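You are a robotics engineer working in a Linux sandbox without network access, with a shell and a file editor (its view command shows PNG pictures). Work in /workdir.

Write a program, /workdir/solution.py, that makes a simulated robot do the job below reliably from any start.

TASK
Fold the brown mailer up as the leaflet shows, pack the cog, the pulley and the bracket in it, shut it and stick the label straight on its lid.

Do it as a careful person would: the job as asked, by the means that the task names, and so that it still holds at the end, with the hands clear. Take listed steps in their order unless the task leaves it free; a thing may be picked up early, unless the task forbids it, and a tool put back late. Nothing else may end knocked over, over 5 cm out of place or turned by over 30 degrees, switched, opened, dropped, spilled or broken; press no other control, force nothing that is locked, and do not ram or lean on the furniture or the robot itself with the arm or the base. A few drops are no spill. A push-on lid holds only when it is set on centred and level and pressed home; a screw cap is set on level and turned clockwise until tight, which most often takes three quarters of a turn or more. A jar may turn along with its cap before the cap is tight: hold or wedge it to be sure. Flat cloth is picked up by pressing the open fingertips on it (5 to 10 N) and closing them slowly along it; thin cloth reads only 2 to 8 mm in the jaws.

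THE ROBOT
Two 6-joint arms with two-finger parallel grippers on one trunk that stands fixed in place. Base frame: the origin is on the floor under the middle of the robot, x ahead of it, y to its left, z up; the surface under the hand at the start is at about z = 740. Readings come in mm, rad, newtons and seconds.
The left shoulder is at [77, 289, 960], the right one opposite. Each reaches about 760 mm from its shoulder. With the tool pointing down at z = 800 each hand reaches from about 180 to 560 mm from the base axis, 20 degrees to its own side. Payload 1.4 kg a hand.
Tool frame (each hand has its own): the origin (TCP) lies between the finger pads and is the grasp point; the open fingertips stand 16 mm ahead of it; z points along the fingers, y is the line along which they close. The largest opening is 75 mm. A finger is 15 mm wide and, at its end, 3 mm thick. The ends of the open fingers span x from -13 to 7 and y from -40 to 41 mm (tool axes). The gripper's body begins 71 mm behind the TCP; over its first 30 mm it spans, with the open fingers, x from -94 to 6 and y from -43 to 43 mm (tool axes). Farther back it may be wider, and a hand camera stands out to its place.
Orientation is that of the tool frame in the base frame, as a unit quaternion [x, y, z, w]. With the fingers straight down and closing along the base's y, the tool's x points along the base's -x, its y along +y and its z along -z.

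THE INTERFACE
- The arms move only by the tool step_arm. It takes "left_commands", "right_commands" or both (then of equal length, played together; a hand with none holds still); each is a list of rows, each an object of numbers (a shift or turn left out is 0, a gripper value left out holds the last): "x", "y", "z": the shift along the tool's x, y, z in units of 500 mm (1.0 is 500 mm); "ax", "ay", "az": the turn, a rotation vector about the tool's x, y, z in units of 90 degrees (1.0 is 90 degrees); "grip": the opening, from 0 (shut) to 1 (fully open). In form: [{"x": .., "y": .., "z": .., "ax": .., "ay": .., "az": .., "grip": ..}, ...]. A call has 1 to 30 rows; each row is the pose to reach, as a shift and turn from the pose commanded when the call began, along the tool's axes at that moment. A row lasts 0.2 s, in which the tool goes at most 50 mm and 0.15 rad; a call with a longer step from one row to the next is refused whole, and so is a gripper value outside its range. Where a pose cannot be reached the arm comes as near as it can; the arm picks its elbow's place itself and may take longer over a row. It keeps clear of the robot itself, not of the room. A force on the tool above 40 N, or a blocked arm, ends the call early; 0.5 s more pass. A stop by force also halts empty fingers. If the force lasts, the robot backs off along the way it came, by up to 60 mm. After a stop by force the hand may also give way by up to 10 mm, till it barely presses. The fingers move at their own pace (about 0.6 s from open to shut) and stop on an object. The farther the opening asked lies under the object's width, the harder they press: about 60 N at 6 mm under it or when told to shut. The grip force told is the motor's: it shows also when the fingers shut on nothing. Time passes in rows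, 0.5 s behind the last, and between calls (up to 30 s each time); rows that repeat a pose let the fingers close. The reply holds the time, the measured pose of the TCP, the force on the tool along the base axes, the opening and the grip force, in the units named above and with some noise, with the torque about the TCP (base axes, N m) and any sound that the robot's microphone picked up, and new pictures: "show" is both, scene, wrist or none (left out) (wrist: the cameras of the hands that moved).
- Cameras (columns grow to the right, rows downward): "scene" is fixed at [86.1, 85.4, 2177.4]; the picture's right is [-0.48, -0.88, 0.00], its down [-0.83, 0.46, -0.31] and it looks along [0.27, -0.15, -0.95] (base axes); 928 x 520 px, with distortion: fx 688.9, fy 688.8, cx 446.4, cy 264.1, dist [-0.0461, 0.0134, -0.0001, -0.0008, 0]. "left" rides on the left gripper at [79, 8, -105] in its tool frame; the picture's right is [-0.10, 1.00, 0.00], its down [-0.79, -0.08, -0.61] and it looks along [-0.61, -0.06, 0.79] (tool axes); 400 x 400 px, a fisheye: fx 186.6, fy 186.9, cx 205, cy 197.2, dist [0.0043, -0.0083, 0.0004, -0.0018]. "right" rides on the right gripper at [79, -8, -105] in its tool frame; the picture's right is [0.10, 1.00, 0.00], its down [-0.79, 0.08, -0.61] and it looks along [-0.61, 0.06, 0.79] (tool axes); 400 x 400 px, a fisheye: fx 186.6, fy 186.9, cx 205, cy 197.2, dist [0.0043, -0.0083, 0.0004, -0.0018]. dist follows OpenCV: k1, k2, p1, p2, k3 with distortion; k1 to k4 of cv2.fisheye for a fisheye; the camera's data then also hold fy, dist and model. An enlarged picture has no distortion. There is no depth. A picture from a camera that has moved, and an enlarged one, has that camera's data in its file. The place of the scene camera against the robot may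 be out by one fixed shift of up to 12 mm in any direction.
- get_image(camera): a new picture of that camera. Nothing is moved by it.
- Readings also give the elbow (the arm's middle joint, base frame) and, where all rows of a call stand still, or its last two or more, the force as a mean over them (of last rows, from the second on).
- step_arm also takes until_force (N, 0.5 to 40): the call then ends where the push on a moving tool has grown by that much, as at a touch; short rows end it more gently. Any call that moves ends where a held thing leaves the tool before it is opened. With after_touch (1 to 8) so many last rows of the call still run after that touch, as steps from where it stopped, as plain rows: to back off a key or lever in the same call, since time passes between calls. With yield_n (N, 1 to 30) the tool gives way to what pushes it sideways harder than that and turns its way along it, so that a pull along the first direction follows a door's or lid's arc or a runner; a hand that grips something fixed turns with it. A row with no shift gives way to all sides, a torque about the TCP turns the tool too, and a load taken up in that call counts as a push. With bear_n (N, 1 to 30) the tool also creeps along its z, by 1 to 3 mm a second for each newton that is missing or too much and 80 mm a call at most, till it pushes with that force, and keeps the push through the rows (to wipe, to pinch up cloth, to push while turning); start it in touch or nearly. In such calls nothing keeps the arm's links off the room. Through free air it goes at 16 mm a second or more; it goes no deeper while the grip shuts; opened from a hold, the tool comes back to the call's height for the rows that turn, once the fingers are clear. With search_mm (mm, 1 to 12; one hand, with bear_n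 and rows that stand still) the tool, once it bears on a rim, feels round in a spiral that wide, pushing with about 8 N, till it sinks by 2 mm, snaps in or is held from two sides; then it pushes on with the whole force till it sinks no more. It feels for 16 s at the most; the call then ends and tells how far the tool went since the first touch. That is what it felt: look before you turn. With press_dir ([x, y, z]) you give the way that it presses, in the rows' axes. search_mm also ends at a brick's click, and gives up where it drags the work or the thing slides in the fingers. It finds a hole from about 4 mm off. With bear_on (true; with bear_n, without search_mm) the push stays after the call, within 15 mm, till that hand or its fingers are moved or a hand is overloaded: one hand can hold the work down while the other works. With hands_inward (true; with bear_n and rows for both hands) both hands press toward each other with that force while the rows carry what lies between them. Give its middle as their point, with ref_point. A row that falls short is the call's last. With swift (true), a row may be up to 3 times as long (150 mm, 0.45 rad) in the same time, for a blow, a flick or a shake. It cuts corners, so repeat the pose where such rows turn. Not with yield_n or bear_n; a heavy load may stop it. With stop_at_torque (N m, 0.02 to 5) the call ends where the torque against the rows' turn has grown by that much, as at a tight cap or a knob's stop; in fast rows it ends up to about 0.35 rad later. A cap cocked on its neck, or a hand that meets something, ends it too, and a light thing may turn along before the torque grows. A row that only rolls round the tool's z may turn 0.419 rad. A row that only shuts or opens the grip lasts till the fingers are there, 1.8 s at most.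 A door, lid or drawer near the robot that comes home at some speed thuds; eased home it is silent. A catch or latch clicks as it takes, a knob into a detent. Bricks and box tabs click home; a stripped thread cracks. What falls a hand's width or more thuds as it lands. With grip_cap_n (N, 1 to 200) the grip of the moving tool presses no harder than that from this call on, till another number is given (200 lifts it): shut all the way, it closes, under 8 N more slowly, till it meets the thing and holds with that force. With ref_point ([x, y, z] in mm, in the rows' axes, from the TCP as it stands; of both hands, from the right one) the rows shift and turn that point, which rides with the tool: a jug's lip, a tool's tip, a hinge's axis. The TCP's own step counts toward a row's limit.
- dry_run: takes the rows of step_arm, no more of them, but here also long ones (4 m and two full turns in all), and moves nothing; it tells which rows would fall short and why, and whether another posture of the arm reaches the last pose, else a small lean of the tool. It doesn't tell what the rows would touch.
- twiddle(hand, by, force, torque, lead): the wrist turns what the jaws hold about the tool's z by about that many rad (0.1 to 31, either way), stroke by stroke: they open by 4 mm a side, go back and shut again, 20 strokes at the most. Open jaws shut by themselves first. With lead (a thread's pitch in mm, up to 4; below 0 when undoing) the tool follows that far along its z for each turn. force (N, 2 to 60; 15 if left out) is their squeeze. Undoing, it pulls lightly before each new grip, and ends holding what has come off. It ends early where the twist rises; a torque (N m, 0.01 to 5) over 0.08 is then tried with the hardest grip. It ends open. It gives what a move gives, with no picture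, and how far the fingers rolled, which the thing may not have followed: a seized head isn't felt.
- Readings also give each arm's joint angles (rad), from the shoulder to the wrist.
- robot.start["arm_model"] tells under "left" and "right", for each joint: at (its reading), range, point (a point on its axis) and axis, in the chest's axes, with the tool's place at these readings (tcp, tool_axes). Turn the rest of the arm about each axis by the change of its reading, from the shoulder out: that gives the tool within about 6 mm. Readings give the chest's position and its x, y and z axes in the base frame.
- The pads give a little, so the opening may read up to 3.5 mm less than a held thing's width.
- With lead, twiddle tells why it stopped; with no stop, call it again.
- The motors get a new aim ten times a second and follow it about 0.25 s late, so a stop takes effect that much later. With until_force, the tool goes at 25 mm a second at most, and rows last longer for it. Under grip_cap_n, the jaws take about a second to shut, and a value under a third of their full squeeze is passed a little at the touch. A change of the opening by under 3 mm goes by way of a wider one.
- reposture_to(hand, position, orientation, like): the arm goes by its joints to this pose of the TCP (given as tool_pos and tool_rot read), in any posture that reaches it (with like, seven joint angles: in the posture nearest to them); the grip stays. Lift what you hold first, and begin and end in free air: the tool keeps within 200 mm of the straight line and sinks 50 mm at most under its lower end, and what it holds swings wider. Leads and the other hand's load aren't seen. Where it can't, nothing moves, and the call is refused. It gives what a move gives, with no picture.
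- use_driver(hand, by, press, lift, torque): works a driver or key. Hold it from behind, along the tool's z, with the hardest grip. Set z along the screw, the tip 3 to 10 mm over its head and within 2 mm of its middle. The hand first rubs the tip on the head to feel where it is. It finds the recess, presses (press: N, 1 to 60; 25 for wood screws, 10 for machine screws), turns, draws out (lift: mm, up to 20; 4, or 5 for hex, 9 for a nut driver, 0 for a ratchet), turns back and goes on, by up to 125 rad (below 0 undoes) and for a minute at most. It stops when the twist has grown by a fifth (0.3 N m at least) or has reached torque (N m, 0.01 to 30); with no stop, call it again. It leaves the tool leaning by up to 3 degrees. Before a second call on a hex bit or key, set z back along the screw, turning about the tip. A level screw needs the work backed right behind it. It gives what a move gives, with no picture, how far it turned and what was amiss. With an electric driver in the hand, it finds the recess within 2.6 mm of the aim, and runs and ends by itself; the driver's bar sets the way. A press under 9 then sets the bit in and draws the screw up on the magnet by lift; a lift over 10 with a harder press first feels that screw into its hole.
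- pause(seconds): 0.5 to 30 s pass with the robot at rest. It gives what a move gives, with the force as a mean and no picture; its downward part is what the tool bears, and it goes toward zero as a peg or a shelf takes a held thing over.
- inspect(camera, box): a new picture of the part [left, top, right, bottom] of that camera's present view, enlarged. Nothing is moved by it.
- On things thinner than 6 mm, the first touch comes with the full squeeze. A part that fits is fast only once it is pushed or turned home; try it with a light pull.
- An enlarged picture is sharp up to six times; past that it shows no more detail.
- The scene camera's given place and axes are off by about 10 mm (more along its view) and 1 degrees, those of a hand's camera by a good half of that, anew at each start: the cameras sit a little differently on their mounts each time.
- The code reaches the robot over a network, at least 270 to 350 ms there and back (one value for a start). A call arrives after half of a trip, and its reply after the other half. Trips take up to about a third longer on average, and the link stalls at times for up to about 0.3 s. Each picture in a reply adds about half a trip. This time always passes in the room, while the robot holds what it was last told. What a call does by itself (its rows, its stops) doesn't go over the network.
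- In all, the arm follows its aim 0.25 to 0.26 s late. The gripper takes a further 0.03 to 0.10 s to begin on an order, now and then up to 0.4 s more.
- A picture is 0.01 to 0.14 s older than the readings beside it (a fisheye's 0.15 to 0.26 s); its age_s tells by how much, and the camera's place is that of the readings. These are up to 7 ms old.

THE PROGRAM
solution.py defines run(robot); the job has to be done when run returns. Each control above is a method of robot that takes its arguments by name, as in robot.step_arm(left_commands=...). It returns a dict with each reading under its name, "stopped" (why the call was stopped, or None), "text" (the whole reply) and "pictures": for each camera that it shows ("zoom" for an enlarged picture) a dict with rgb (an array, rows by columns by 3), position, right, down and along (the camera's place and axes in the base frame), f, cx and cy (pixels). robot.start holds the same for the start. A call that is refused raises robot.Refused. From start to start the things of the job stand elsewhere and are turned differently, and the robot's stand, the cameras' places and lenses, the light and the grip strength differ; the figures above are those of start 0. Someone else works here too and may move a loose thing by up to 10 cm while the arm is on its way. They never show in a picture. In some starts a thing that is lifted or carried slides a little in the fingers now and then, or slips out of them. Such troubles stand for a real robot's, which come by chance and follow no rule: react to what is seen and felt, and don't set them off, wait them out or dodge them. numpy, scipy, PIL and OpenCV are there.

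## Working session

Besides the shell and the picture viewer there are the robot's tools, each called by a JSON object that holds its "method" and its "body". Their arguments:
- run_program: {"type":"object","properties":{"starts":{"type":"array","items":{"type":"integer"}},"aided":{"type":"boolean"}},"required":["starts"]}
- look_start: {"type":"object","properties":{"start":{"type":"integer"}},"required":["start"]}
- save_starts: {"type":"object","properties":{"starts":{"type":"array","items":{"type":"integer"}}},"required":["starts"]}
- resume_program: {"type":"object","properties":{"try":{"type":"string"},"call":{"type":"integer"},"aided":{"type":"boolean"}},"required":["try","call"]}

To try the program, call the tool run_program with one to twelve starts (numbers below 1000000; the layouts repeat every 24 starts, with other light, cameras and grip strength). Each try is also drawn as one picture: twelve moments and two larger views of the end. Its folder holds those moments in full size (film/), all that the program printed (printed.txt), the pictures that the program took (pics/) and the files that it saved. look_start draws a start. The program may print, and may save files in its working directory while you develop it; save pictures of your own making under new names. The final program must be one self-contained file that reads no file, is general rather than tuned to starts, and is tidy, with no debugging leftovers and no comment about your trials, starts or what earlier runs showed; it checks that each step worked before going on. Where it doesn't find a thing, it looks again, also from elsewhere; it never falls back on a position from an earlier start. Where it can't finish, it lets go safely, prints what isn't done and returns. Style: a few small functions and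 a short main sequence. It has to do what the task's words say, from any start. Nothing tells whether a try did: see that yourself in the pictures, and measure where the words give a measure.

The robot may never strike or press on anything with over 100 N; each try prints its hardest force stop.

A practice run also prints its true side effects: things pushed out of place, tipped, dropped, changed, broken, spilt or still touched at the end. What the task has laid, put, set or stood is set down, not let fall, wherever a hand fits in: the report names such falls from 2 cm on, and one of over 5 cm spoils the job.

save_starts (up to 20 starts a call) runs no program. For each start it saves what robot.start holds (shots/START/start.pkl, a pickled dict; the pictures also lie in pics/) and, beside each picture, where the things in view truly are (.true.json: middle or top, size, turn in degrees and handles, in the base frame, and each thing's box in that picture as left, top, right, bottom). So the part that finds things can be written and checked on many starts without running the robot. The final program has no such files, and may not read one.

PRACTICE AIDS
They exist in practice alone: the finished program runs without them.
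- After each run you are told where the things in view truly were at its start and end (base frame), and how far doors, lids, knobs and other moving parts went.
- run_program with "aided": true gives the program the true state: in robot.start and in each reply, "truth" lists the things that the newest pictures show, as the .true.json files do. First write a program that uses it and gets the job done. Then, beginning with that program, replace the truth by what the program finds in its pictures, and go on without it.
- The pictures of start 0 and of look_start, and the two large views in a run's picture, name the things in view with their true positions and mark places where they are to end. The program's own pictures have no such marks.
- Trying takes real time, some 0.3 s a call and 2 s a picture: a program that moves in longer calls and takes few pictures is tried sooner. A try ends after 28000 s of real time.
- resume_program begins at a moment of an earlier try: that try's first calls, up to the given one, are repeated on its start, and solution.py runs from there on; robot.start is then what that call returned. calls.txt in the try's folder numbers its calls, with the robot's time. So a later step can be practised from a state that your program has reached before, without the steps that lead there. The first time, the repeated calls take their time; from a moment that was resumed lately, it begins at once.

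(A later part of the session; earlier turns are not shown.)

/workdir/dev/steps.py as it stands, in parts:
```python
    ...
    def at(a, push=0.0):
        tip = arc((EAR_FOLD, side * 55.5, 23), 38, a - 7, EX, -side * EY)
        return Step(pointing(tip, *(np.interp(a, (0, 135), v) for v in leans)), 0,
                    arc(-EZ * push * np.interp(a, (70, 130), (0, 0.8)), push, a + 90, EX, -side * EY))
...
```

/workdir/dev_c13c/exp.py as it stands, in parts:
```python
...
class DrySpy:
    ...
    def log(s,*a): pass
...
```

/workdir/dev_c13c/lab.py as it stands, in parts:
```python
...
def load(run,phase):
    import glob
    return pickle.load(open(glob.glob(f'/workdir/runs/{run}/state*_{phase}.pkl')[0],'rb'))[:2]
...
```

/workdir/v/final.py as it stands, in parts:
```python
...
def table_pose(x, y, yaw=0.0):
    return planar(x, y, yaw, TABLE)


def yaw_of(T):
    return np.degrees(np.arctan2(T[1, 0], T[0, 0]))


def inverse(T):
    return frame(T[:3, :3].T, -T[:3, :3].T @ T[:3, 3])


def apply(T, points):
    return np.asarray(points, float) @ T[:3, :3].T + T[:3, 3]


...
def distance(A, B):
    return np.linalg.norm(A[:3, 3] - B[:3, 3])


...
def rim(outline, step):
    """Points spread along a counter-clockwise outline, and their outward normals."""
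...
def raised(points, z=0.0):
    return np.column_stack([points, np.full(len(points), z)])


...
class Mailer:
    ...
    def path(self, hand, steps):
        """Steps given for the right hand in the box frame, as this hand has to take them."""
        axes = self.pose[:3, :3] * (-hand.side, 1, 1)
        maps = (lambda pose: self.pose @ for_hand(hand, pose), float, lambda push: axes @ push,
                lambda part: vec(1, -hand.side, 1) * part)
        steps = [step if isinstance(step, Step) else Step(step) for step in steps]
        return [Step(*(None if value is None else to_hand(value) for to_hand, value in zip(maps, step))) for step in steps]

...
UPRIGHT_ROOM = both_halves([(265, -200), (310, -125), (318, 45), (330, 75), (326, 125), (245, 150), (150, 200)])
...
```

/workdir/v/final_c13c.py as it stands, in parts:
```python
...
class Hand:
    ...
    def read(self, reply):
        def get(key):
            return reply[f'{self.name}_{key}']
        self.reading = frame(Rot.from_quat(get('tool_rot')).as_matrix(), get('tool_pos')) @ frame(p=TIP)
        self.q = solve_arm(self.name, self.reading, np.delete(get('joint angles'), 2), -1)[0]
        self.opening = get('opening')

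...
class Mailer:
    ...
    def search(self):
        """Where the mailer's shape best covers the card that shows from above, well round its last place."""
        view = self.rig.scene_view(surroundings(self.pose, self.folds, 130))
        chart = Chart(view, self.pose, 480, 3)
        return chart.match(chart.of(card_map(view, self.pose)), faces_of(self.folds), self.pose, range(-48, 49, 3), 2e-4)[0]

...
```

{"method": "run_program", "body": {"starts": [103,104,102,2008,1027,1028,1029,1030,1031,1022], "aided": true}}

```text
start 103: the program ran to its end; ended at 1160 s after 580 calls; force stops 0; side effects: none; picture: runs/114_start103/film.png
truly, at the start (base frame, mm): brown mailer middle [384.0, -142.0, 741.0], turned 32.0 degrees; cog middle [332.0, 258.0, 748.0], turned -29.0 degrees; brown mailer inside top [382.0, -139.0, 743.0], turned 32.0 degrees; pulley middle [402.0, 312.0, 748.0], turned 114.0 degrees; bracket middle [500.0, 81.0, 748.0], turned -136.0 degrees; label middle [523.0, -407.0, 815.0], turned -90.0 degrees; brown mailer left back ear middle [244.0, -130.0, 741.0], turned to 0.0 degrees (shut 90.0, open 0.0); brown mailer back wall middle [339.0, -69.0, 741.0], turned to -0.0 degrees (shut 90.0, open 0.0); brown mailer tuck flap middle [253.0, 71.0, 741.0], turned to -0.0 degrees (shut 90.0, open 0.0); brown mailer left outer wall middle [276.0, -209.0, 741.0], turned to -0.0 degrees (shut 90.0, open 0.0); brown mailer right lid wing middle [386.0, 58.0, 741.0], turned to 0.0 degrees (shut 90.0, open 0.0); brown mailer lid middle [295.0, 2.0, 741.0], turned to -0.0 degrees (shut 90.0, open 0.0); brown mailer left wall top middle [244.0, -229.0, 741.0], turned to -0.0 degrees (shut 90.0, open 0.0); brown mailer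 left lid wing middle [204.0, -54.0, 741.0], turned to 0.0 degrees (shut 90.0, open 0.0); brown mailer left front ear middle [332.0, -273.0, 741.0], turned to -0.0 degrees (shut 90.0, open 0.0); brown mailer left inner wall middle [213.0, -248.0, 741.0], turned to -0.0 degrees (shut 90.0, open 0.0)
truly, at the end (base frame, mm): brown mailer middle [402.0, 20.0, 741.0], turned -90.0 degrees; cog middle [408.0, -30.0, 751.0], turned -16.0 degrees; brown mailer inside top [406.0, 20.0, 743.0], turned -90.0 degrees; pulley middle [433.0, 11.0, 751.0], turned 109.0 degrees; bracket middle [426.0, 62.0, 751.0], turned -85.0 degrees; label middle [398.0, -3.0, 809.0], turned -90.0 degrees
truly, parts that move: brown mailer left back ear turns from 90 (shut) to 0 (open) degrees: 0 at the start, -7.2 to 153.9 on the way, 89.5 at the end; brown mailer back wall turns from 90 (shut) to 0 (open) degrees: -0 at the start, -0.3 to 145.4 on the way, 91.1 at the end; brown mailer tuck flap turns from 90 (shut) to 0 (open) degrees: -0 at the start, -0.6 to 121.5 on the way, 88.1 at the end; brown mailer left outer wall turns from 90 (shut) to 0 (open) degrees: -0 at the start, -0.6 to 90.3 on the way, 89.6 at the end; brown mailer right lid wing turns from 90 (shut) to 0 (open) degrees: 0 at the start, -1.3 to 165.9 on the way, 89.1 at the end; brown mailer lid turns from 90 (shut) to 0 (open) degrees: -0 at the start, -1.7 to 92 on the way, 91.5 at the end; brown mailer left wall top turns from 90 (shut) to 0 (open) degrees: -0 at the start, -0 to 94.9 on the way, 90.7 at the end; brown mailer left lid wing turns from 90 (shut) to 0 (open) degrees: 0 at the start, -1.4 to 166.8 on the way, 89.1 at the end

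start 104: the program ran to its end; ended at 1094 s after 527 calls; force stops 0; side effects: none; picture: runs/114_start104/film.png
truly, at the start (base frame, mm): brown mailer middle [449.0, -118.0, 741.0], turned -66.0 degrees; cog middle [393.0, 354.0, 748.0], turned 81.0 degrees; brown mailer inside top [453.0, -116.0, 743.0], turned -66.0 degrees; pulley middle [503.0, 102.0, 748.0], turned -2.0 degrees; bracket middle [340.0, 217.0, 748.0], turned 100.0 degrees; label middle [378.0, -393.0, 815.0], turned -95.0 degrees; brown mailer left inner wall middle [368.0, 66.0, 741.0], turned to -0.0 degrees (shut 90.0, open 0.0); brown mailer left wall top middle [383.0, 33.0, 741.0], turned to -0.0 degrees (shut 90.0, open 0.0); brown mailer front wall middle [371.0, -152.0, 741.0], turned to 0.0 degrees (shut 90.0, open 0.0); brown mailer left front ear middle [327.0, -49.0, 741.0], turned to -0.0 degrees (shut 90.0, open 0.0); brown mailer left outer wall middle [398.0, -1.0, 741.0], turned to -0.0 degrees (shut 90.0, open 0.0); brown mailer left back ear middle [481.0, 19.0, 741.0], turned to 0.0 degrees (shut 90.0, open 0.0); brown mailer right front ear middle [418.0, -255.0, 741.0], turned to -0.0 degrees (shut 90.0, open 0.0); brown mailer left lid wing middle [561.0, 48.0, 741.0], turned to 0.0 degrees (shut 90.0, open 0.0); brown mailer right outer wall middle [501.0, -235.0, 741.0], turned to -0.0 degrees (shut 90.0, open 0.0); label feeder middle [420.0, -396.0, 777.0], turned -95.0 degrees
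truly, at the end (base frame, mm): brown mailer middle [414.0, 19.0, 741.0], turned -91.0 degrees; cog middle [420.0, -29.0, 751.0], turned 53.0 degrees; brown mailer inside top [418.0, 19.0, 743.0], turned -91.0 degrees; pulley middle [444.0, 16.0, 751.0], turned 35.0 degrees; bracket middle [411.0, 63.0, 751.0], turned 100.0 degrees; label middle [416.0, -1.0, 809.0], turned -91.0 degrees; label feeder middle [420.0, -396.0, 777.0], turned -95.0 degrees
truly, parts that move: brown mailer left inner wall turns from 90 (shut) to 0 (open) degrees: -0 at the start, -0.1 to 120.2 on the way, 96.1 at the end; brown mailer left wall top turns from 90 (shut) to 0 (open) degrees: -0 at the start, -0 to 86.8 on the way, 83.3 at the end; brown mailer front wall turns from 90 (shut) to 0 (open) degrees: 0 at the start, 0 to 148.4 on the way, 86.8 at the end; brown mailer left front ear turns from 90 (shut) to 0 (open) degrees: -0 at the start, -30.4 to 172 on the way, 89.4 at the end; brown mailer left outer wall turns from 90 (shut) to 0 (open) degrees: -0 at the start, -1.2 to 90.3 on the way, 89.6 at the end; brown mailer left back ear turns from 90 (shut) to 0 (open) degrees: 0 at the start, -6.6 to 149.5 on the way, 89.5 at the end; brown mailer right front ear turns from 90 (shut) to 0 (open) degrees: -0 at the start, -30.4 to 172 on the way, 89.6 at the end; brown mailer left lid wing turns from 90 (shut) to 0 (open) degrees: 0 at the start, -1.5 to 165.6 on the way, 89.1 at the end

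start 102: the program ran to its end; ended at 1088 s after 563 calls; force stops 0; side effects: none; picture: runs/114_start102/film.png
truly, at the start (base frame, mm): brown mailer middle [466.0, -8.0, 741.0], turned -113.0 degrees; cog middle [709.0, 154.0, 748.0], turned -139.0 degrees; brown mailer inside top [470.0, -9.0, 743.0], turned -113.0 degrees; pulley middle [354.0, 224.0, 748.0], turned 31.0 degrees; bracket middle [581.0, 324.0, 748.0], turned 96.0 degrees; label middle [558.0, -283.0, 815.0], turned -103.0 degrees; brown mailer right front ear middle [344.0, -78.0, 741.0], turned to -0.0 degrees (shut 90.0, open 0.0); brown mailer right outer wall middle [415.0, -125.0, 741.0], turned to -0.0 degrees (shut 90.0, open 0.0); brown mailer right wall top middle [401.0, -159.0, 741.0], turned to -0.0 degrees (shut 90.0, open 0.0); brown mailer right inner wall middle [386.0, -192.0, 741.0], turned to -0.0 degrees (shut 90.0, open 0.0); brown mailer front wall middle [388.0, 26.0, 741.0], turned to 0.0 degrees (shut 90.0, open 0.0); brown mailer right back ear middle [498.0, -144.0, 741.0], turned to 0.0 degrees (shut 90.0, open 0.0); brown mailer left front ear middle [434.0, 129.0, 741.0], turned to -0.0 degrees (shut 90.0, open 0.0); brown mailer back wall middle [545.0, -42.0, 741.0], turned to -0.0 degrees (shut 90.0, open 0.0); brown mailer left outer wall middle [517.0, 109.0, 741.0], turned to -0.0 degrees (shut 90.0, open 0.0); brown mailer right lid wing middle [579.0, -173.0, 741.0], turned to 0.0 degrees (shut 90.0, open 0.0)
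truly, at the end (base frame, mm): brown mailer middle [398.0, 101.0, 741.0], turned -89.0 degrees; cog middle [398.0, 55.0, 751.0], turned -142.0 degrees; brown mailer inside top [401.0, 101.0, 743.0], turned -89.0 degrees; pulley middle [428.0, 96.0, 751.0], turned 25.0 degrees; bracket middle [391.0, 142.0, 751.0], turned 96.0 degrees; label middle [397.0, 79.0, 809.0], turned -89.0 degrees
truly, parts that move: brown mailer right front ear turns from 90 (shut) to 0 (open) degrees: -0 at the start, -40 to 172 on the way, 89.4 at the end; brown mailer right outer wall turns from 90 (shut) to 0 (open) degrees: -0 at the start, -0.1 to 90.1 on the way, 89.6 at the end; brown mailer right wall top turns from 90 (shut) to 0 (open) degrees: -0 at the start, -0 to 90.9 on the way, 87.5 at the end; brown mailer right inner wall turns from 90 (shut) to 0 (open) degrees: -0 at the start, -0.1 to 108.9 on the way, 91.8 at the end; brown mailer front wall turns from 90 (shut) to 0 (open) degrees: 0 at the start, -0.1 to 151 on the way, 87.4 at the end; brown mailer right back ear turns from 90 (shut) to 0 (open) degrees: 0 at the start, -18.4 to 157 on the way, 89.5 at the end; brown mailer left front ear turns from 90 (shut) to 0 (open) degrees: -0 at the start, -40 to 172 on the way, 89.5 at the end; brown mailer back wall turns from 90 (shut) to 0 (open) degrees: -0 at the start, -0.4 to 144.8 on the way, 91.1 at the end

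start 2008: the program ran to its end; ended at 1129 s after 543 calls; force stops 0; side effects: none; picture: runs/114_start2008/film.png
truly, at the start (base frame, mm): brown mailer middle [458.0, 58.0, 741.0], turned -92.0 degrees; cog middle [418.0, 403.0, 748.0], turned 28.0 degrees; brown mailer inside top [462.0, 58.0, 743.0], turned -92.0 degrees; pulley middle [625.0, 269.0, 748.0], turned -12.0 degrees; bracket middle [310.0, 348.0, 748.0], turned 162.0 degrees; label middle [567.0, -311.0, 815.0], turned -91.0 degrees; brown mailer left front ear middle [378.0, 174.0, 741.0], turned to -0.0 degrees (shut 90.0, open 0.0); brown mailer left wall top middle [464.0, 223.0, 741.0], turned to -0.0 degrees (shut 90.0, open 0.0); brown mailer left inner wall middle [465.0, 259.0, 741.0], turned to -0.0 degrees (shut 90.0, open 0.0); brown mailer left outer wall middle [463.0, 186.0, 741.0], turned to -0.0 degrees (shut 90.0, open 0.0); brown mailer right front ear middle [371.0, -51.0, 741.0], turned to -0.0 degrees (shut 90.0, open 0.0); brown mailer front wall middle [373.0, 61.0, 741.0], turned to 0.0 degrees (shut 90.0, open 0.0); brown mailer right outer wall middle [454.0, -69.0, 741.0], turned to -0.0 degrees (shut 90.0, open 0.0); brown mailer right wall top middle [453.0, -106.0, 741.0], turned to -0.0 degrees (shut 90.0, open 0.0); brown mailer left back ear middle [546.0, 168.0, 741.0], turned to 0.0 degrees (shut 90.0, open 0.0); brown mailer right inner wall middle [452.0, -143.0, 741.0], turned to -0.0 degrees (shut 90.0, open 0.0)
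truly, at the end (base frame, mm): brown mailer middle [411.0, 115.0, 741.0], turned -90.0 degrees; cog middle [412.0, 68.0, 751.0], turned 7.0 degrees; brown mailer inside top [415.0, 115.0, 743.0], turned -90.0 degrees; pulley middle [436.0, 113.0, 751.0], turned -14.0 degrees; label middle [411.0, 91.0, 809.0], turned -89.0 degrees
truly, parts that move: brown mailer left front ear turns from 90 (shut) to 0 (open) degrees: -0 at the start, -33.1 to 172 on the way, 89.5 at the end; brown mailer left wall top turns from 90 (shut) to 0 (open) degrees: -0 at the start, -0 to 93.8 on the way, 89.8 at the end; brown mailer left inner wall turns from 90 (shut) to 0 (open) degrees: -0 at the start, -0.1 to 124.3 on the way, 89.6 at the end; brown mailer left outer wall turns from 90 (shut) to 0 (open) degrees: -0 at the start, -1.4 to 90.4 on the way, 89.6 at the end; brown mailer right front ear turns from 90 (shut) to 0 (open) degrees: -0 at the start, -33.1 to 172 on the way, 89.5 at the end; brown mailer front wall turns from 90 (shut) to 0 (open) degrees: 0 at the start, 0 to 149.3 on the way, 88.2 at the end; brown mailer right outer wall turns from 90 (shut) to 0 (open) degrees: -0 at the start, -0.1 to 90 on the way, 89.6 at the end; brown mailer right wall top turns from 90 (shut) to 0 (open) degrees: -0 at the start, -0 to 91.3 on the way, 87.8 at the end

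start 1027: the program ran to its end; ended at 1104 s after 559 calls; force stops 0; side effects: none; picture: runs/114_start1027/film.png
truly, at the start (base frame, mm): brown mailer middle [437.0, 35.0, 741.0], turned 114.0 degrees; cog middle [518.0, 377.0, 748.0], turned 43.0 degrees; brown mailer inside top [434.0, 33.0, 743.0], turned 114.0 degrees; pulley middle [558.0, 257.0, 748.0], turned 147.0 degrees; bracket middle [497.0, 275.0, 748.0], turned 88.0 degrees; label middle [416.0, -362.0, 815.0], turned -84.0 degrees; brown mailer right inner wall middle [357.0, 220.0, 741.0], turned to -0.0 degrees (shut 90.0, open 0.0); brown mailer tuck flap middle [208.0, -65.0, 741.0], turned to -0.0 degrees (shut 90.0, open 0.0); brown mailer lid middle [282.0, -33.0, 741.0], turned to -0.0 degrees (shut 90.0, open 0.0); brown mailer right wall top middle [372.0, 186.0, 741.0], turned to -0.0 degrees (shut 90.0, open 0.0); brown mailer left lid wing middle [325.0, -130.0, 741.0], turned to 0.0 degrees (shut 90.0, open 0.0); brown mailer right outer wall middle [386.0, 152.0, 741.0], turned to -0.0 degrees (shut 90.0, open 0.0); brown mailer back wall middle [359.0, 1.0, 741.0], turned to -0.0 degrees (shut 90.0, open 0.0); brown mailer right back ear middle [315.0, 105.0, 741.0], turned to 0.0 degrees (shut 90.0, open 0.0); brown mailer right lid wing middle [240.0, 66.0, 741.0], turned to 0.0 degrees (shut 90.0, open 0.0); brown mailer left back ear middle [405.0, -102.0, 741.0], turned to 0.0 degrees (shut 90.0, open 0.0)
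truly, at the end (base frame, mm): brown mailer middle [404.0, 59.0, 741.0], turned -92.0 degrees; cog middle [406.0, 13.0, 751.0], turned 7.0 degrees; brown mailer inside top [408.0, 59.0, 743.0], turned -92.0 degrees; pulley middle [435.0, 55.0, 751.0], turned 169.0 degrees; bracket middle [401.0, 100.0, 751.0], turned 89.0 degrees; label middle [402.0, 38.0, 809.0], turned -91.0 degrees; label feeder middle [459.0, -357.0, 777.0], turned -84.0 degrees
truly, parts that move: brown mailer right inner wall turns from 90 (shut) to 0 (open) degrees: -0 at the start, -0.1 to 121.6 on the way, 92.8 at the end; brown mailer tuck flap turns from 90 (shut) to 0 (open) degrees: -0 at the start, -0.2 to 123.1 on the way, 88.1 at the end; brown mailer lid turns from 90 (shut) to 0 (open) degrees: -0 at the start, -2.1 to 91.6 on the way, 91.5 at the end; brown mailer right wall top turns from 90 (shut) to 0 (open) degrees: -0 at the start, -0 to 89.8 on the way, 86.6 at the end; brown mailer left lid wing turns from 90 (shut) to 0 (open) degrees: 0 at the start, -1.5 to 166.3 on the way, 89.1 at the end; brown mailer right outer wall turns from 90 (shut) to 0 (open) degrees: -0 at the start, -0.1 to 90.3 on the way, 89.6 at the end; brown mailer back wall turns from 90 (shut) to 0 (open) degrees: -0 at the start, -0.4 to 144.8 on the way, 91.1 at the end; brown mailer right back ear turns from 90 (shut) to 0 (open) degrees: 0 at the start, -16.5 to 155 on the way, 89.5 at the end

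start 1028: the program ran to its end; ended at 1111 s after 550 calls; force stops 0; side effects: none; picture: runs/114_start1028/film.png
truly, at the start (base frame, mm): brown mailer middle [525.0, 20.0, 742.0], turned 123.0 degrees; cog middle [507.0, 291.0, 748.0], turned 149.0 degrees; brown mailer inside top [522.0, 17.0, 743.0], turned 123.0 degrees; pulley middle [298.0, 190.0, 748.0], turned -169.0 degrees; bracket middle [283.0, 410.0, 748.0], turned 4.0 degrees; label middle [344.0, -419.0, 815.0], turned -116.0 degrees; brown mailer right inner wall middle [417.0, 189.0, 742.0], turned to 0.0 degrees (shut 90.0, open 0.0); brown mailer right wall top middle [437.0, 159.0, 741.0], turned to 0.0 degrees (shut 90.0, open 0.0); brown mailer tuck flap middle [315.0, -115.0, 742.0], turned to -0.0 degrees (shut 90.0, open 0.0); brown mailer right outer wall middle [457.0, 127.0, 741.0], turned to -0.0 degrees (shut 90.0, open 0.0); brown mailer right back ear middle [394.0, 69.0, 742.0], turned to -0.0 degrees (shut 90.0, open 0.0); brown mailer right lid wing middle [325.0, 19.0, 742.0], turned to 0.1 degrees (shut 90.0, open 0.0); brown mailer lid middle [382.0, -72.0, 742.0], turned to 0.0 degrees (shut 90.0, open 0.0); brown mailer right front ear middle [536.0, 160.0, 742.0], turned to -0.0 degrees (shut 90.0, open 0.0); brown mailer back wall middle [453.0, -26.0, 741.0], turned to 0.0 degrees (shut 90.0, open 0.0); brown mailer left lid wing middle [440.0, -161.0, 742.0], turned to 0.0 degrees (shut 90.0, open 0.0)
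truly, at the end (base frame, mm): brown mailer middle [403.0, 30.0, 741.0], turned -90.0 degrees; cog middle [411.0, -14.0, 751.0], turned 140.0 degrees; brown mailer inside top [407.0, 30.0, 743.0], turned -90.0 degrees; pulley middle [435.0, 26.0, 751.0], turned -124.0 degrees; label middle [406.0, 9.0, 809.0], turned -89.0 degrees; label feeder middle [383.0, -438.0, 777.0], turned -116.0 degrees
truly, parts that move: brown mailer right inner wall turns from 90 (shut) to 0 (open) degrees: 0 at the start, -0.1 to 112.7 on the way, 92.1 at the end; brown mailer right wall top turns from 90 (shut) to 0 (open) degrees: 0 at the start, 0 to 91.1 on the way, 87.3 at the end; brown mailer tuck flap turns from 90 (shut) to 0 (open) degrees: -0 at the start, -0.1 to 122.7 on the way, 88.1 at the end; brown mailer right outer wall turns from 90 (shut) to 0 (open) degrees: -0 at the start, -0.1 to 89.9 on the way, 89.6 at the end; brown mailer right back ear turns from 90 (shut) to 0 (open) degrees: -0 at the start, -16.9 to 147.9 on the way, 89.5 at the end; brown mailer right lid wing turns from 90 (shut) to 0 (open) degrees: 0.1 at the start, -0.8 to 166.3 on the way, 89.1 at the end; brown mailer lid turns from 90 (shut) to 0 (open) degrees: 0 at the start, -2.5 to 91.9 on the way, 91.5 at the end; brown mailer right front ear turns from 90 (shut) to 0 (open) degrees: -0 at the start, -32 to 172 on the way, 89.5 at the end

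start 1029: the program ran to its end; ended at 1062 s after 534 calls; force stops 0; side effects: none; picture: runs/114_start1029/film.png
truly, at the start (base frame, mm): brown mailer middle [497.0, -53.0, 741.0], turned 11.0 degrees; cog middle [587.0, 398.0, 748.0], turned -176.0 degrees; brown mailer inside top [496.0, -49.0, 743.0], turned 11.0 degrees; pulley middle [577.0, 224.0, 748.0], turned 125.0 degrees; bracket middle [421.0, 369.0, 748.0], turned -121.0 degrees; label middle [545.0, -365.0, 815.0], turned -92.0 degrees; brown mailer left inner wall middle [299.0, -90.0, 741.0], turned to -0.0 degrees (shut 90.0, open 0.0); brown mailer left wall top middle [335.0, -84.0, 741.0], turned to -0.0 degrees (shut 90.0, open 0.0); brown mailer left outer wall middle [372.0, -77.0, 741.0], turned to -0.0 degrees (shut 90.0, open 0.0); brown mailer left back ear middle [371.0, 9.0, 741.0], turned to 0.0 degrees (shut 90.0, open 0.0); brown mailer left front ear middle [402.0, -157.0, 741.0], turned to -0.0 degrees (shut 90.0, open 0.0); brown mailer left lid wing middle [361.0, 93.0, 741.0], turned to 0.0 degrees (shut 90.0, open 0.0); brown mailer back wall middle [481.0, 31.0, 741.0], turned to -0.0 degrees (shut 90.0, open 0.0); brown mailer lid middle [466.0, 113.0, 741.0], turned to -0.0 degrees (shut 90.0, open 0.0); brown mailer front wall middle [513.0, -137.0, 741.0], turned to 0.0 degrees (shut 90.0, open 0.0); brown mailer tuck flap middle [451.0, 192.0, 741.0], turned to -0.0 degrees (shut 90.0, open 0.0)
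truly, at the end (base frame, mm): brown mailer middle [405.0, 41.0, 741.0], turned -90.0 degrees; cog middle [409.0, -2.0, 751.0], turned -171.0 degrees; brown mailer inside top [409.0, 41.0, 743.0], turned -90.0 degrees; pulley middle [434.0, 46.0, 751.0], turned 144.0 degrees; bracket middle [425.0, 85.0, 751.0], turned -85.0 degrees; label middle [405.0, 20.0, 809.0], turned -90.0 degrees
truly, parts that move: brown mailer left inner wall turns from 90 (shut) to 0 (open) degrees: -0 at the start, -0 to 119.9 on the way, 89.5 at the end; brown mailer left wall top turns from 90 (shut) to 0 (open) degrees: -0 at the start, -0.1 to 94.3 on the way, 89.9 at the end; brown mailer left outer wall turns from 90 (shut) to 0 (open) degrees: -0 at the start, -0.1 to 90.3 on the way, 89.6 at the end; brown mailer left back ear turns from 90 (shut) to 0 (open) degrees: 0 at the start, -6.3 to 152.5 on the way, 89.5 at the end; brown mailer left front ear turns from 90 (shut) to 0 (open) degrees: -0 at the start, -30.2 to 172 on the way, 89.5 at the end; brown mailer left lid wing turns from 90 (shut) to 0 (open) degrees: 0 at the start, -1.5 to 166.9 on the way, 89.1 at the end; brown mailer back wall turns from 90 (shut) to 0 (open) degrees: -0 at the start, -0.3 to 145 on the way, 91.1 at the end; brown mailer lid turns from 90 (shut) to 0 (open) degrees: -0 at the start, -1.6 to 91.9 on the way, 91.5 at the end

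start 1030: the program ran to its end; ended at 667 s after 385 calls; force stops 0; side effects: none; picture: runs/114_start1030/film.png
truly, at the start (base frame, mm): brown mailer middle [536.0, 82.0, 741.0], turned 143.0 degrees; cog middle [551.0, 510.0, 748.0], turned 37.0 degrees; brown mailer inside top [534.0, 79.0, 743.0], turned 143.0 degrees; pulley middle [325.0, 352.0, 748.0], turned -128.0 degrees; bracket middle [612.0, 414.0, 748.0], turned 67.0 degrees; label middle [538.0, -260.0, 815.0], turned -90.0 degrees; brown mailer right lid wing middle [349.0, 10.0, 741.0], turned to 0.0 degrees (shut 90.0, open 0.0); brown mailer tuck flap middle [387.0, -119.0, 741.0], turned to -0.0 degrees (shut 90.0, open 0.0); brown mailer right back ear middle [395.0, 82.0, 741.0], turned to 0.0 degrees (shut 90.0, open 0.0); brown mailer lid middle [435.0, -54.0, 741.0], turned to -0.0 degrees (shut 90.0, open 0.0); brown mailer back wall middle [485.0, 13.0, 741.0], turned to -0.0 degrees (shut 90.0, open 0.0); brown mailer right wall top middle [404.0, 180.0, 741.0], turned to -0.0 degrees (shut 90.0, open 0.0); brown mailer right outer wall middle [434.0, 158.0, 741.0], turned to -0.0 degrees (shut 90.0, open 0.0); brown mailer right inner wall middle [374.0, 202.0, 741.0], turned to -0.0 degrees (shut 90.0, open 0.0); brown mailer left lid wing middle [521.0, -118.0, 741.0], turned to 0.0 degrees (shut 90.0, open 0.0); brown mailer left back ear middle [576.0, -53.0, 741.0], turned to 0.0 degrees (shut 90.0, open 0.0)
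truly, at the end (base frame, mm): brown mailer middle [412.0, 136.0, 770.0], turned -81.0 degrees; cog middle [551.0, 510.0, 748.0], turned 37.0 degrees; brown mailer inside top [416.0, 136.0, 769.0], turned -81.0 degrees; pulley middle [376.0, 482.0, 748.0], turned -115.0 degrees; bracket middle [612.0, 414.0, 748.0], turned 67.0 degrees; label middle [538.0, -260.0, 815.0], turned -90.0 degrees; brown mailer right front ear middle [418.0, 45.0, 818.0], turned to 89.4 degrees (shut 90.0, open 0.0); brown mailer right wall top middle [464.0, 52.0, 827.0], turned to 80.6 degrees (shut 90.0, open 0.0); brown mailer left front ear middle [360.0, 240.0, 831.0], turned to -16.1 degrees (shut 90.0, open 0.0); brown mailer right outer wall middle [446.0, 46.0, 799.0], turned to 89.5 degrees (shut 90.0, open 0.0); brown mailer right inner wall middle [446.0, 53.0, 800.0], turned to 98.7 degrees (shut 90.0, open 0.0); brown mailer left inner wall middle [394.0, 328.0, 790.0], turned to 31.0 degrees (shut 90.0, open 0.0); brown mailer front wall middle [384.0, 131.0, 829.0], turned to 81.9 degrees (shut 90.0, open 0.0); brown mailer left wall top middle [386.0, 298.0, 771.0], turned to 10.7 degrees (shut 90.0, open 0.0); brown mailer left outer wall middle [392.0, 262.0, 771.0], turned to 0.1 degrees (shut 90.0, open 0.0); brown mailer right back ear middle [501.0, 58.0, 764.0], turned to 89.1 degrees (shut 90.0, open 0.0)
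truly, parts that move: brown mailer right lid wing turns from 90 (shut) to 0 (open) degrees: 0 at the start, 0 to 1.4 on the way, 1.2 at the end; brown mailer tuck flap turns from 90 (shut) to 0 (open) degrees: -0 at the start, -0 to 1.4 on the way, 0.8 at the end; brown mailer right back ear turns from 90 (shut) to 0 (open) degrees: 0 at the start, -3.7 to 153 on the way, 89.1 at the end; brown mailer lid turns from 90 (shut) to 0 (open) degrees: -0 at the start, -0.8 to 7.2 on the way, -0.1 at the end; brown mailer back wall turns from 90 (shut) to 0 (open) degrees: -0 at the start, -0.2 to 135 on the way, 33.7 at the end; brown mailer right wall top turns from 90 (shut) to 0 (open) degrees: -0 at the start, -0.1 to 80.7 on the way, 80.6 at the end; brown mailer right outer wall turns from 90 (shut) to 0 (open) degrees: -0 at the start, -0.1 to 90.1 on the way, 89.5 at the end; brown mailer right inner wall turns from 90 (shut) to 0 (open) degrees: -0 at the start, -0.1 to 123.2 on the way, 98.7 at the end

start 1031: the program ran to its end; ended at 1092 s after 538 calls; force stops 0; side effects: none; picture: runs/114_start1031/film.png
truly, at the start (base frame, mm): brown mailer middle [361.0, -120.0, 741.0], turned -79.0 degrees; cog middle [357.0, 314.0, 748.0], turned -80.0 degrees; brown mailer inside top [365.0, -120.0, 743.0], turned -79.0 degrees; pulley middle [433.0, 158.0, 748.0], turned 104.0 degrees; bracket middle [540.0, 93.0, 748.0], turned -122.0 degrees; label middle [369.0, -443.0, 815.0], turned -100.0 degrees; brown mailer right outer wall middle [385.0, -246.0, 741.0], turned to -0.0 degrees (shut 90.0, open 0.0); brown mailer right front ear middle [299.0, -247.0, 741.0], turned to -0.0 degrees (shut 90.0, open 0.0); brown mailer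 front wall middle [277.0, -136.0, 741.0], turned to 0.0 degrees (shut 90.0, open 0.0); brown mailer right wall top middle [392.0, -282.0, 741.0], turned to -0.0 degrees (shut 90.0, open 0.0); brown mailer right back ear middle [464.0, -215.0, 741.0], turned to 0.0 degrees (shut 90.0, open 0.0); brown mailer back wall middle [445.0, -104.0, 741.0], turned to -0.0 degrees (shut 90.0, open 0.0); brown mailer right inner wall middle [398.0, -318.0, 741.0], turned to -0.0 degrees (shut 90.0, open 0.0); brown mailer left front ear middle [257.0, -26.0, 741.0], turned to -0.0 degrees (shut 90.0, open 0.0); brown mailer left outer wall middle [337.0, 5.0, 741.0], turned to -0.0 degrees (shut 90.0, open 0.0); brown mailer right lid wing middle [547.0, -194.0, 741.0], turned to 0.0 degrees (shut 90.0, open 0.0)
truly, at the end (base frame, mm): brown mailer middle [397.0, 31.0, 741.0], turned -89.0 degrees; cog middle [405.0, -16.0, 751.0], turned -93.0 degrees; brown mailer inside top [401.0, 31.0, 743.0], turned -89.0 degrees; pulley middle [427.0, 33.0, 751.0], turned 134.0 degrees; bracket middle [414.0, 76.0, 751.0], turned -81.0 degrees; label middle [397.0, 12.0, 809.0], turned -90.0 degrees; label feeder middle [412.0, -450.0, 777.0], turned -100.0 degrees
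truly, parts that move: brown mailer right outer wall turns from 90 (shut) to 0 (open) degrees: -0 at the start, -0.1 to 90.3 on the way, 89.6 at the end; brown mailer right front ear turns from 90 (shut) to 0 (open) degrees: -0 at the start, -32.3 to 172 on the way, 89.5 at the end; brown mailer front wall turns from 90 (shut) to 0 (open) degrees: 0 at the start, 0 to 149.1 on the way, 89.2 at the end; brown mailer right wall top turns from 90 (shut) to 0 (open) degrees: -0 at the start, -0 to 90.1 on the way, 86.1 at the end; brown mailer right back ear turns from 90 (shut) to 0 (open) degrees: 0 at the start, -18.2 to 150.8 on the way, 89.5 at the end; brown mailer back wall turns from 90 (shut) to 0 (open) degrees: -0 at the start, -0.4 to 144.9 on the way, 91.1 at the end; brown mailer right inner wall turns from 90 (shut) to 0 (open) degrees: -0 at the start, -0.2 to 117.9 on the way, 93.3 at the end; brown mailer left front ear turns from 90 (shut) to 0 (open) degrees: -0 at the start, -32.3 to 172 on the way, 89.4 at the end

start 1022: the program ran to its end; ended at 1090 s after 538 calls; force stops 0; side effects: none; picture: runs/114_start1022/film.png
truly, at the start (base frame, mm): brown mailer middle [342.0, 29.0, 741.0], turned -108.0 degrees; cog middle [511.0, 156.0, 748.0], turned -55.0 degrees; brown mailer inside top [346.0, 28.0, 743.0], turned -108.0 degrees; pulley middle [432.0, 298.0, 748.0], turned 138.0 degrees; bracket middle [541.0, 264.0, 748.0], turned -125.0 degrees; label middle [510.0, -414.0, 815.0], turned -96.0 degrees; brown mailer right front ear middle [227.0, -51.0, 741.0], turned to -0.0 degrees (shut 90.0, open 0.0); brown mailer right outer wall middle [302.0, -92.0, 741.0], turned to -0.0 degrees (shut 90.0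, open 0.0); brown mailer right wall top middle [290.0, -127.0, 741.0], turned to -0.0 degrees (shut 90.0, open 0.0); brown mailer front wall middle [262.0, 56.0, 741.0], turned to 0.0 degrees (shut 90.0, open 0.0); brown mailer right inner wall middle [279.0, -162.0, 741.0], turned to -0.0 degrees (shut 90.0, open 0.0); brown mailer right back ear middle [387.0, -104.0, 741.0], turned to 0.0 degrees (shut 90.0, open 0.0); brown mailer back wall middle [424.0, 2.0, 741.0], turned to -0.0 degrees (shut 90.0, open 0.0); brown mailer left front ear middle [298.0, 163.0, 741.0], turned to -0.0 degrees (shut 90.0, open 0.0); brown mailer right lid wing middle [469.0, -126.0, 741.0], turned to 0.0 degrees (shut 90.0, open 0.0); brown mailer left outer wall middle [383.0, 150.0, 741.0], turned to -0.0 degrees (shut 90.0, open 0.0)
truly, at the end (base frame, mm): brown mailer middle [400.0, 27.0, 741.0], turned -90.0 degrees; cog middle [404.0, -20.0, 751.0], turned -51.0 degrees; brown mailer inside top [404.0, 27.0, 743.0], turned -90.0 degrees; pulley middle [430.0, 23.0, 751.0], turned 137.0 degrees; bracket middle [421.0, 67.0, 751.0], turned -98.0 degrees; label middle [399.0, 7.0, 809.0], turned -91.0 degrees; label feeder middle [552.0, -419.0, 777.0], turned -96.0 degrees
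truly, parts that move: brown mailer right front ear turns from 90 (shut) to 0 (open) degrees: -0 at the start, -32.5 to 172 on the way, 89.6 at the end; brown mailer right outer wall turns from 90 (shut) to 0 (open) degrees: -0 at the start, -0.1 to 90.3 on the way, 89.6 at the end; brown mailer right wall top turns from 90 (shut) to 0 (open) degrees: -0 at the start, -0 to 90.2 on the way, 86.5 at the end; brown mailer front wall turns from 90 (shut) to 0 (open) degrees: 0 at the start, 0 to 148.8 on the way, 87.1 at the end; brown mailer right inner wall turns from 90 (shut) to 0 (open) degrees: -0 at the start, -0.1 to 117.4 on the way, 92.9 at the end; brown mailer right back ear turns from 90 (shut) to 0 (open) degrees: 0 at the start, -17.5 to 152 on the way, 89.5 at the end; brown mailer back wall turns from 90 (shut) to 0 (open) degrees: -0 at the start, -0.2 to 145.3 on the way, 91.1 at the end; brown mailer left front ear turns from 90 (shut) to 0 (open) degrees: -0 at the start, -32.5 to 172 on the way, 89.4 at the end
```

```bash
cd /workdir; cp v/final_c13c.py solution.py; python - <<'E'
import glob,re
for f in sorted(glob.glob('runs/114*/log.txt')):
    L=open(f).read().split('\n');print('--',f[5:-8],L[-2][:200])
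    for i,l in enumerate(L):
        if 'STOP' in l and 'left the tool' not in l: print(L[i-1][:50],'|',l[:80])
        if re.search('label (True|False)|retake',l): print(l[:70],end=';')
    print()
E
```

```text
-- 114_start102 #563 == stick_label
#533 label False (-1.6 5.6) -0.5 -0.74 0.95 0.95;#562 label False (0.8 -1.6) 0 0.57 0.94 1;
-- 114_start1022 #538 == stick_label
#508 label False (-0.8 0) 0.5 0.57 0.92 0.94;#537 label False (-4 -2.4) -0.5 -0.47 0.93 1;
-- 114_start1027 #559 == stick_label
#529 label False (1.6 0.8) -0.5 -0.52 0.9 0.97;#558 label False (0.8 -4) -0 0.19 0.96 1;
-- 114_start1028 #550 == stick_label
#520 label False (-0 0) -0.5 -0.33 0.82 0.87;#549 label False (0.8 -0) 0.5 0.61 0.97 1;
-- 114_start1029 #534 == stick_label
#504 label False (-0.8 -1.6) -0.5 -0.22 0.91 0.94;#533 label False (-2.4 -3.2) -0.5 0.01 0.97 1;
-- 114_start103 #580 == stick_label
#550 label False (2.4 3.2) -0.5 -0.62 0.91 0.82;#579 label False (4 -5.6) 3.5 0.22 0.95 1;
-- 114_start1030 #385 FAIL main:70 left_side steps:359 make_side steps:284 hold_front arm:27 attempts arm.Failed: the front wall cannot be pinched 

-- 114_start1031 #538 == stick_label
#508 label False (0 0.8) 1 0.16 0.85 0.89;#537 label False (-0.8 -2.4) 0 -0.86 0.97 1;
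-- 114_start104 #527 == stick_label
#497 label False (0 -1.6) 1 0.53 0.84 0.92;#526 label False (-0.8 0) 0 -0.41 0.96 1;
-- 114_start2008 #543 == stick_label
#513 label False (0.8 2.4) -3.5 -0.26 0.84 0.74;#542 label False (5.6 -2.4) 3.5 0.2 0.95 1;
```

```bash
cd /workdir; grep -E " G |calibrated|table" runs/114_start1030/log.txt; sed -n '/== lay_out/,$p' runs/114_start1030/log.txt | cut -c1-170; grep -E "overbend_back|lock_side|right_side" runs/109_start94/log.txt | cut -c1-120; ls runs/114_start1030/state*
```

```text
#50 calibrated (6 6) 0.95 2.86
#50 G (8.6 0.8 0.8)
#57 table 300 640 (400 90) (390 125)
#200 calibrated (12 12) 1.06 4.48
#200 G (9.4 -0.7 0.3)
#204 == lay_out
#207 crease_walls   
#211 lift_flap   
#222 start_walls RI=33 RT=11  !RI+37 
#226 lift_flap   
#243 start_walls LI=37 LT=14 X=392 front=24  !front+16 
#256 start_walls LT=12 X=377 Y=86 Z=2 back=42 tilt=2 yaw=-94  !RI+35 
#258 crease_walls LI=36 X=379 Y=122 yaw=-90  !RI+35 
#258 == crease_walls
#262 overbend_front LI=33 Z=0 back=33 tilt=0  
#268 overbend_front LFE=-21 RFE=-21 X=383 Y=125 front=81 yaw=-92  !RI+34 
#287 extra look 0.42 0.73
#287 overbend_back LFE=-16 LI=39 LT=9 RFE=-19 RI=29 RT=9 RW=1 X=344 Y=122 Z=9 back=71 lid=1 tilt=9 yaw=-100 ERR (-6.3 17 5.8) !RI+37 0.73
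#292 raise_walls LI=33 LT=11 Z=0 tilt=0  !RI+38 0.71
#292 == raise_walls
#299 make_side X=379 Y=126 back=62 front=90 yaw=-90  !back+30 !RI+38 0.66
#305 fold_ear RBE=79 back=57  !RI+38 !RBE-83 
#313 fold_ear RI=33 RT=12 X=382 Y=129 back=16  !RI+34 !RBE-83 0.68
#321 fold_ear RBE=65 RI=30 RT=10 back=31 ERR (2.4 0.9 -0.5) !RI+39 !RBE-69 0.65
#323 fold_ear*  ERR (-2 -1.7 -0) !RI+38 !RBE+14 0.7
#331 fold_ear RFE=92  !RI+36 !RBE+16 0.56
#338 raise_side RBE=78 RO=36 ERR (12 1.3 -0.1) !RI+36 0.63
#347 lock_side RBE=89 RFE=89 RI=123 RO=90 RT=25 front=82  !RI-14 !back+60 0.59
#353 heard: click
#362 extra look 0.54 0.53
#364 extra look 0.54 0.6
#364 right_side LI=31 RI=99 RT=81 Z=29 back=33 lid=-0 tilt=33 ERR (-9.6 -1.7 -2.9) !front+8 0.6
#364 == right_side
#371 hold_front X=397 Y=133 yaw=-86 ERR (0.2 -8.7 0.2) !front+21 0.57
#378 hold_front X=405 yaw=-83 ERR (-0.5 -9.1 0) !front+21 0.6
#385 hold_front X=412 Y=136 yaw=-81 ERR (0.3 -9 0.2) !front+21 0.6
#385 FAIL main:70 left_side steps:359 make_side steps:284 hold_front arm:27 attempts arm.Failed: the front wall cannot be pinched 
#299 overbend_back LBE=-6 LFE=-14 LI=36 LT=14 RBE=-6 RFE=-14 X=415 back=145 lid=1  
#331 lock_side RBE=89 RI=120 RO=89 RT=21 front=81  !RT+14 
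#342 right_side LI=31 RI=97 RT=82 X=412 Y=133 back=90 tuck=1 yaw=-86  
#342 == right_side
#371 lock_side LBE=89 LFE=89 LI=114 LO=88 LT=30  
runs/114_start1030/state204_lay_out.pkl
runs/114_start1030/state258_crease_walls.pkl
runs/114_start1030/state292_raise_walls.pkl
runs/114_start1030/state364_right_side.pkl
runs/114_start1030/state57_survey.pkl
```

```bash
cd /workdir; python - <<'E'
import sys; sys.path.insert(0,'/workdir/dev')
from lab import *
import glob
rows=[]
for d in glob.glob('runs/1[01][1-9]_*')+glob.glob('runs/09[1-8]_*'):
    if not os.path.exists(d+'/log.txt'): continue
    t=open(d+'/log.txt').read();m=re.search(r'table (\d+) \d+ \((\d+) ([\d.]+)\) \((\d+) ([\d.]+)\)',t);b=re.findall(r'#(\d+) (?:overbend_back|raise_walls) ',t)
    if not(m and len(b)>1): continue
    who,v,prior,T,tf,pose,folds=pickle.load(open(f'{d}/look{b[0]}.pkl','rb'));f2=pickle.load(open(f'{d}/look{b[-1]}.pkl','rb'))[-1]
    rows.append((int(m[4])-int(m[1]),int(d.split('start')[1])%24,int(m[4]),int(float(m[5])),round(folds['back']),round(f2['back']),round(distance(pose,prior[0])),round(yaw_of(inverse(prior[0])@pose))))
rows.sort();print(rows[:14]);a=np.array(rows);print(len(a),np.sort(a[:,4]),np.sort(a[:,6])[-8:])
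for r in ('114_start1030','109_start94','101_start1006'):
    box,_=load(r,'survey');T=box.table;o=raised(rim(UPRIGHT_ROOM,10)[0])
    print(r,T.front,[[int(T.at(T.room,apply(table_pose(x,y,-90),o))) for y in (125,135,145)] for x in (390,400,410)])
E
cat dev/dry.py | cut -c1-200
```

```text
[(74, 9, 410, 125, 78, 78, 0, 0), (74, 10, 410, 25, 80, 80, 0, 0), (90, 22, 390, 125, 91, 87, 21, -2), (98, 22, 390, 125, 80, 80, 1, 0), (101, 21, 405, 40, 79, 79, 1, 0), (109, 6, 405, 95, 80, 80, 2, 0), (109, 6, 405, 100, 80, 80, 3, -1), (113, 15, 405, 90, 80, 79, 3, -1), (113, 21, 405, 35, 80, 80, 1, 0), (113, 21, 405, 35, 80, 80, 1, 0), (113, 21, 405, 35, 80, 80, 2, 0), (117, 4, 405, 25, 79, 79, 1, 0), (121, 12, 405, 25, 80, 80, 1, 0), (121, 16, 405, 80, 79, 80, 2, 0)]
50 [78 79 79 79 79 79 79 79 79 79 79 80 80 80 80 80 80 80 80 80 80 80 80 80 80 80 80 80 80 80 80 80 80 80 80 80 80 80 80 80 80 80 80 81 81 81 81 81 81 91] [ 3  3  3  3  3  4  4 21]
114_start1030 300.0 [[10, 18, 25], [4, 11, 18], [-5, 5, 15]]
109_start94 280.0 [[6, 16, 26], [5, 15, 25], [5, 15, 25]]
101_start1006 292.0 [[5, 12, 19], [-5, 5, 13], [-11, -4, 7]]
from exp import *
from main import *
import main,inspect
class DryRig(Dry):
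    def move_both(self,paths,speed=150,**o):
        fr=[f for f in inspect.stack() if 'dry.py' not in f.filename and 'arm.py' not in f.filename and f.function not in ('move','move_both','press','release')][0]
        self.clicks+=1
        key=f'{fr.function}:{fr.lineno}'
        plans={h:h.plan(p,max(speed,200)) for h,p in paths.items()};n=max(map(len,plans.values()))
        g=(99,);b=(99,);t=(99,);c=(99,);m=9;off=0;lean=0
        for i in range(n):
            for h,p in plans.items(): h.advance(p[((i+1)*len(p)-1)//n]);h.q=h.goal_q;h.opening=h.grip;m=min(m,(h.command_q-Q_LOW).min(),(Q_HIGH-h.command_q).min())
            off=max(off,*(max(offset(h)[0],offset(h)[1]*345) for h in plans))
            if (i%3 or not self.full) and i<n-1: continue
            ps=[parts(h.name,h.q,h.grip) for h in self.hands];pc=[parts(h.name,h.command_q,h.grip) for h in self.hands]
            if self.low is not None: self.low+=[(key,apply(inverse(self.box.pose),cloud(p)[0])) for p in ps]
            g=min(g,*both_gaps(ps,pc));b=min(b,*map(body_gap,pc));t=min(t,*[table_gap(parts(h.name,h.q,h.grip,h.goal)) for h in self.hands])
            if self.full>1 and self.box.folds.get('check',1): c=min(c,self.box.card_gap(paths))
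        w=[f'{k} {v[0]:.0f} {" ".join(v[1:])}' for k,v,l in (('arms',g,5),('body',b,3),('table',t,0),('card',c,3)) if v[0]<l]+([f'margin {m:.2f}'] if m<.028 else [])+([f'offset {off:.0f}'] if off>125 
        if w: self.out.append(key+' '+', '.join(w))
        return True
class DryBox(Mailer):
    card_gap=LabBox.card_gap
    def expect(s,**k): s.folds.update({a.replace('_',' '):v for a,v in k.items()})
    def look(s,*a,**k): s.expect(**k)
    def peek(s,*a,c=0,part=0,**k): s.expect(**k)
    def fine(s,a): pass
def dry(X,Y,phases,full=1,low=None,X2=None,folds={}):
    rig,_,_=restore(DrySpy(),'/workdir/runs/026_start14/state419.pkl');rig.__class__=DryRig
    for h in rig.hands: h.errors=h.errors*0;park(rig,h)
    rig.out=[];rig.full=full;rig.low=low
    box=rig.box=DryBox(rig);box.pose=table_pose(X,Y,-90);box.folds.update(folds)
    class T: upright=table_pose(X2 or X,Y,-90)
    box.table=T;Hand.holds_card=lambda s:True
    try:
        for p in phases: (getattr(main,p) if isinstance(p,str) else p)(box)
    except Exception: rig.out.append(traceback.format_exc()[-300:])
    return rig.out
```

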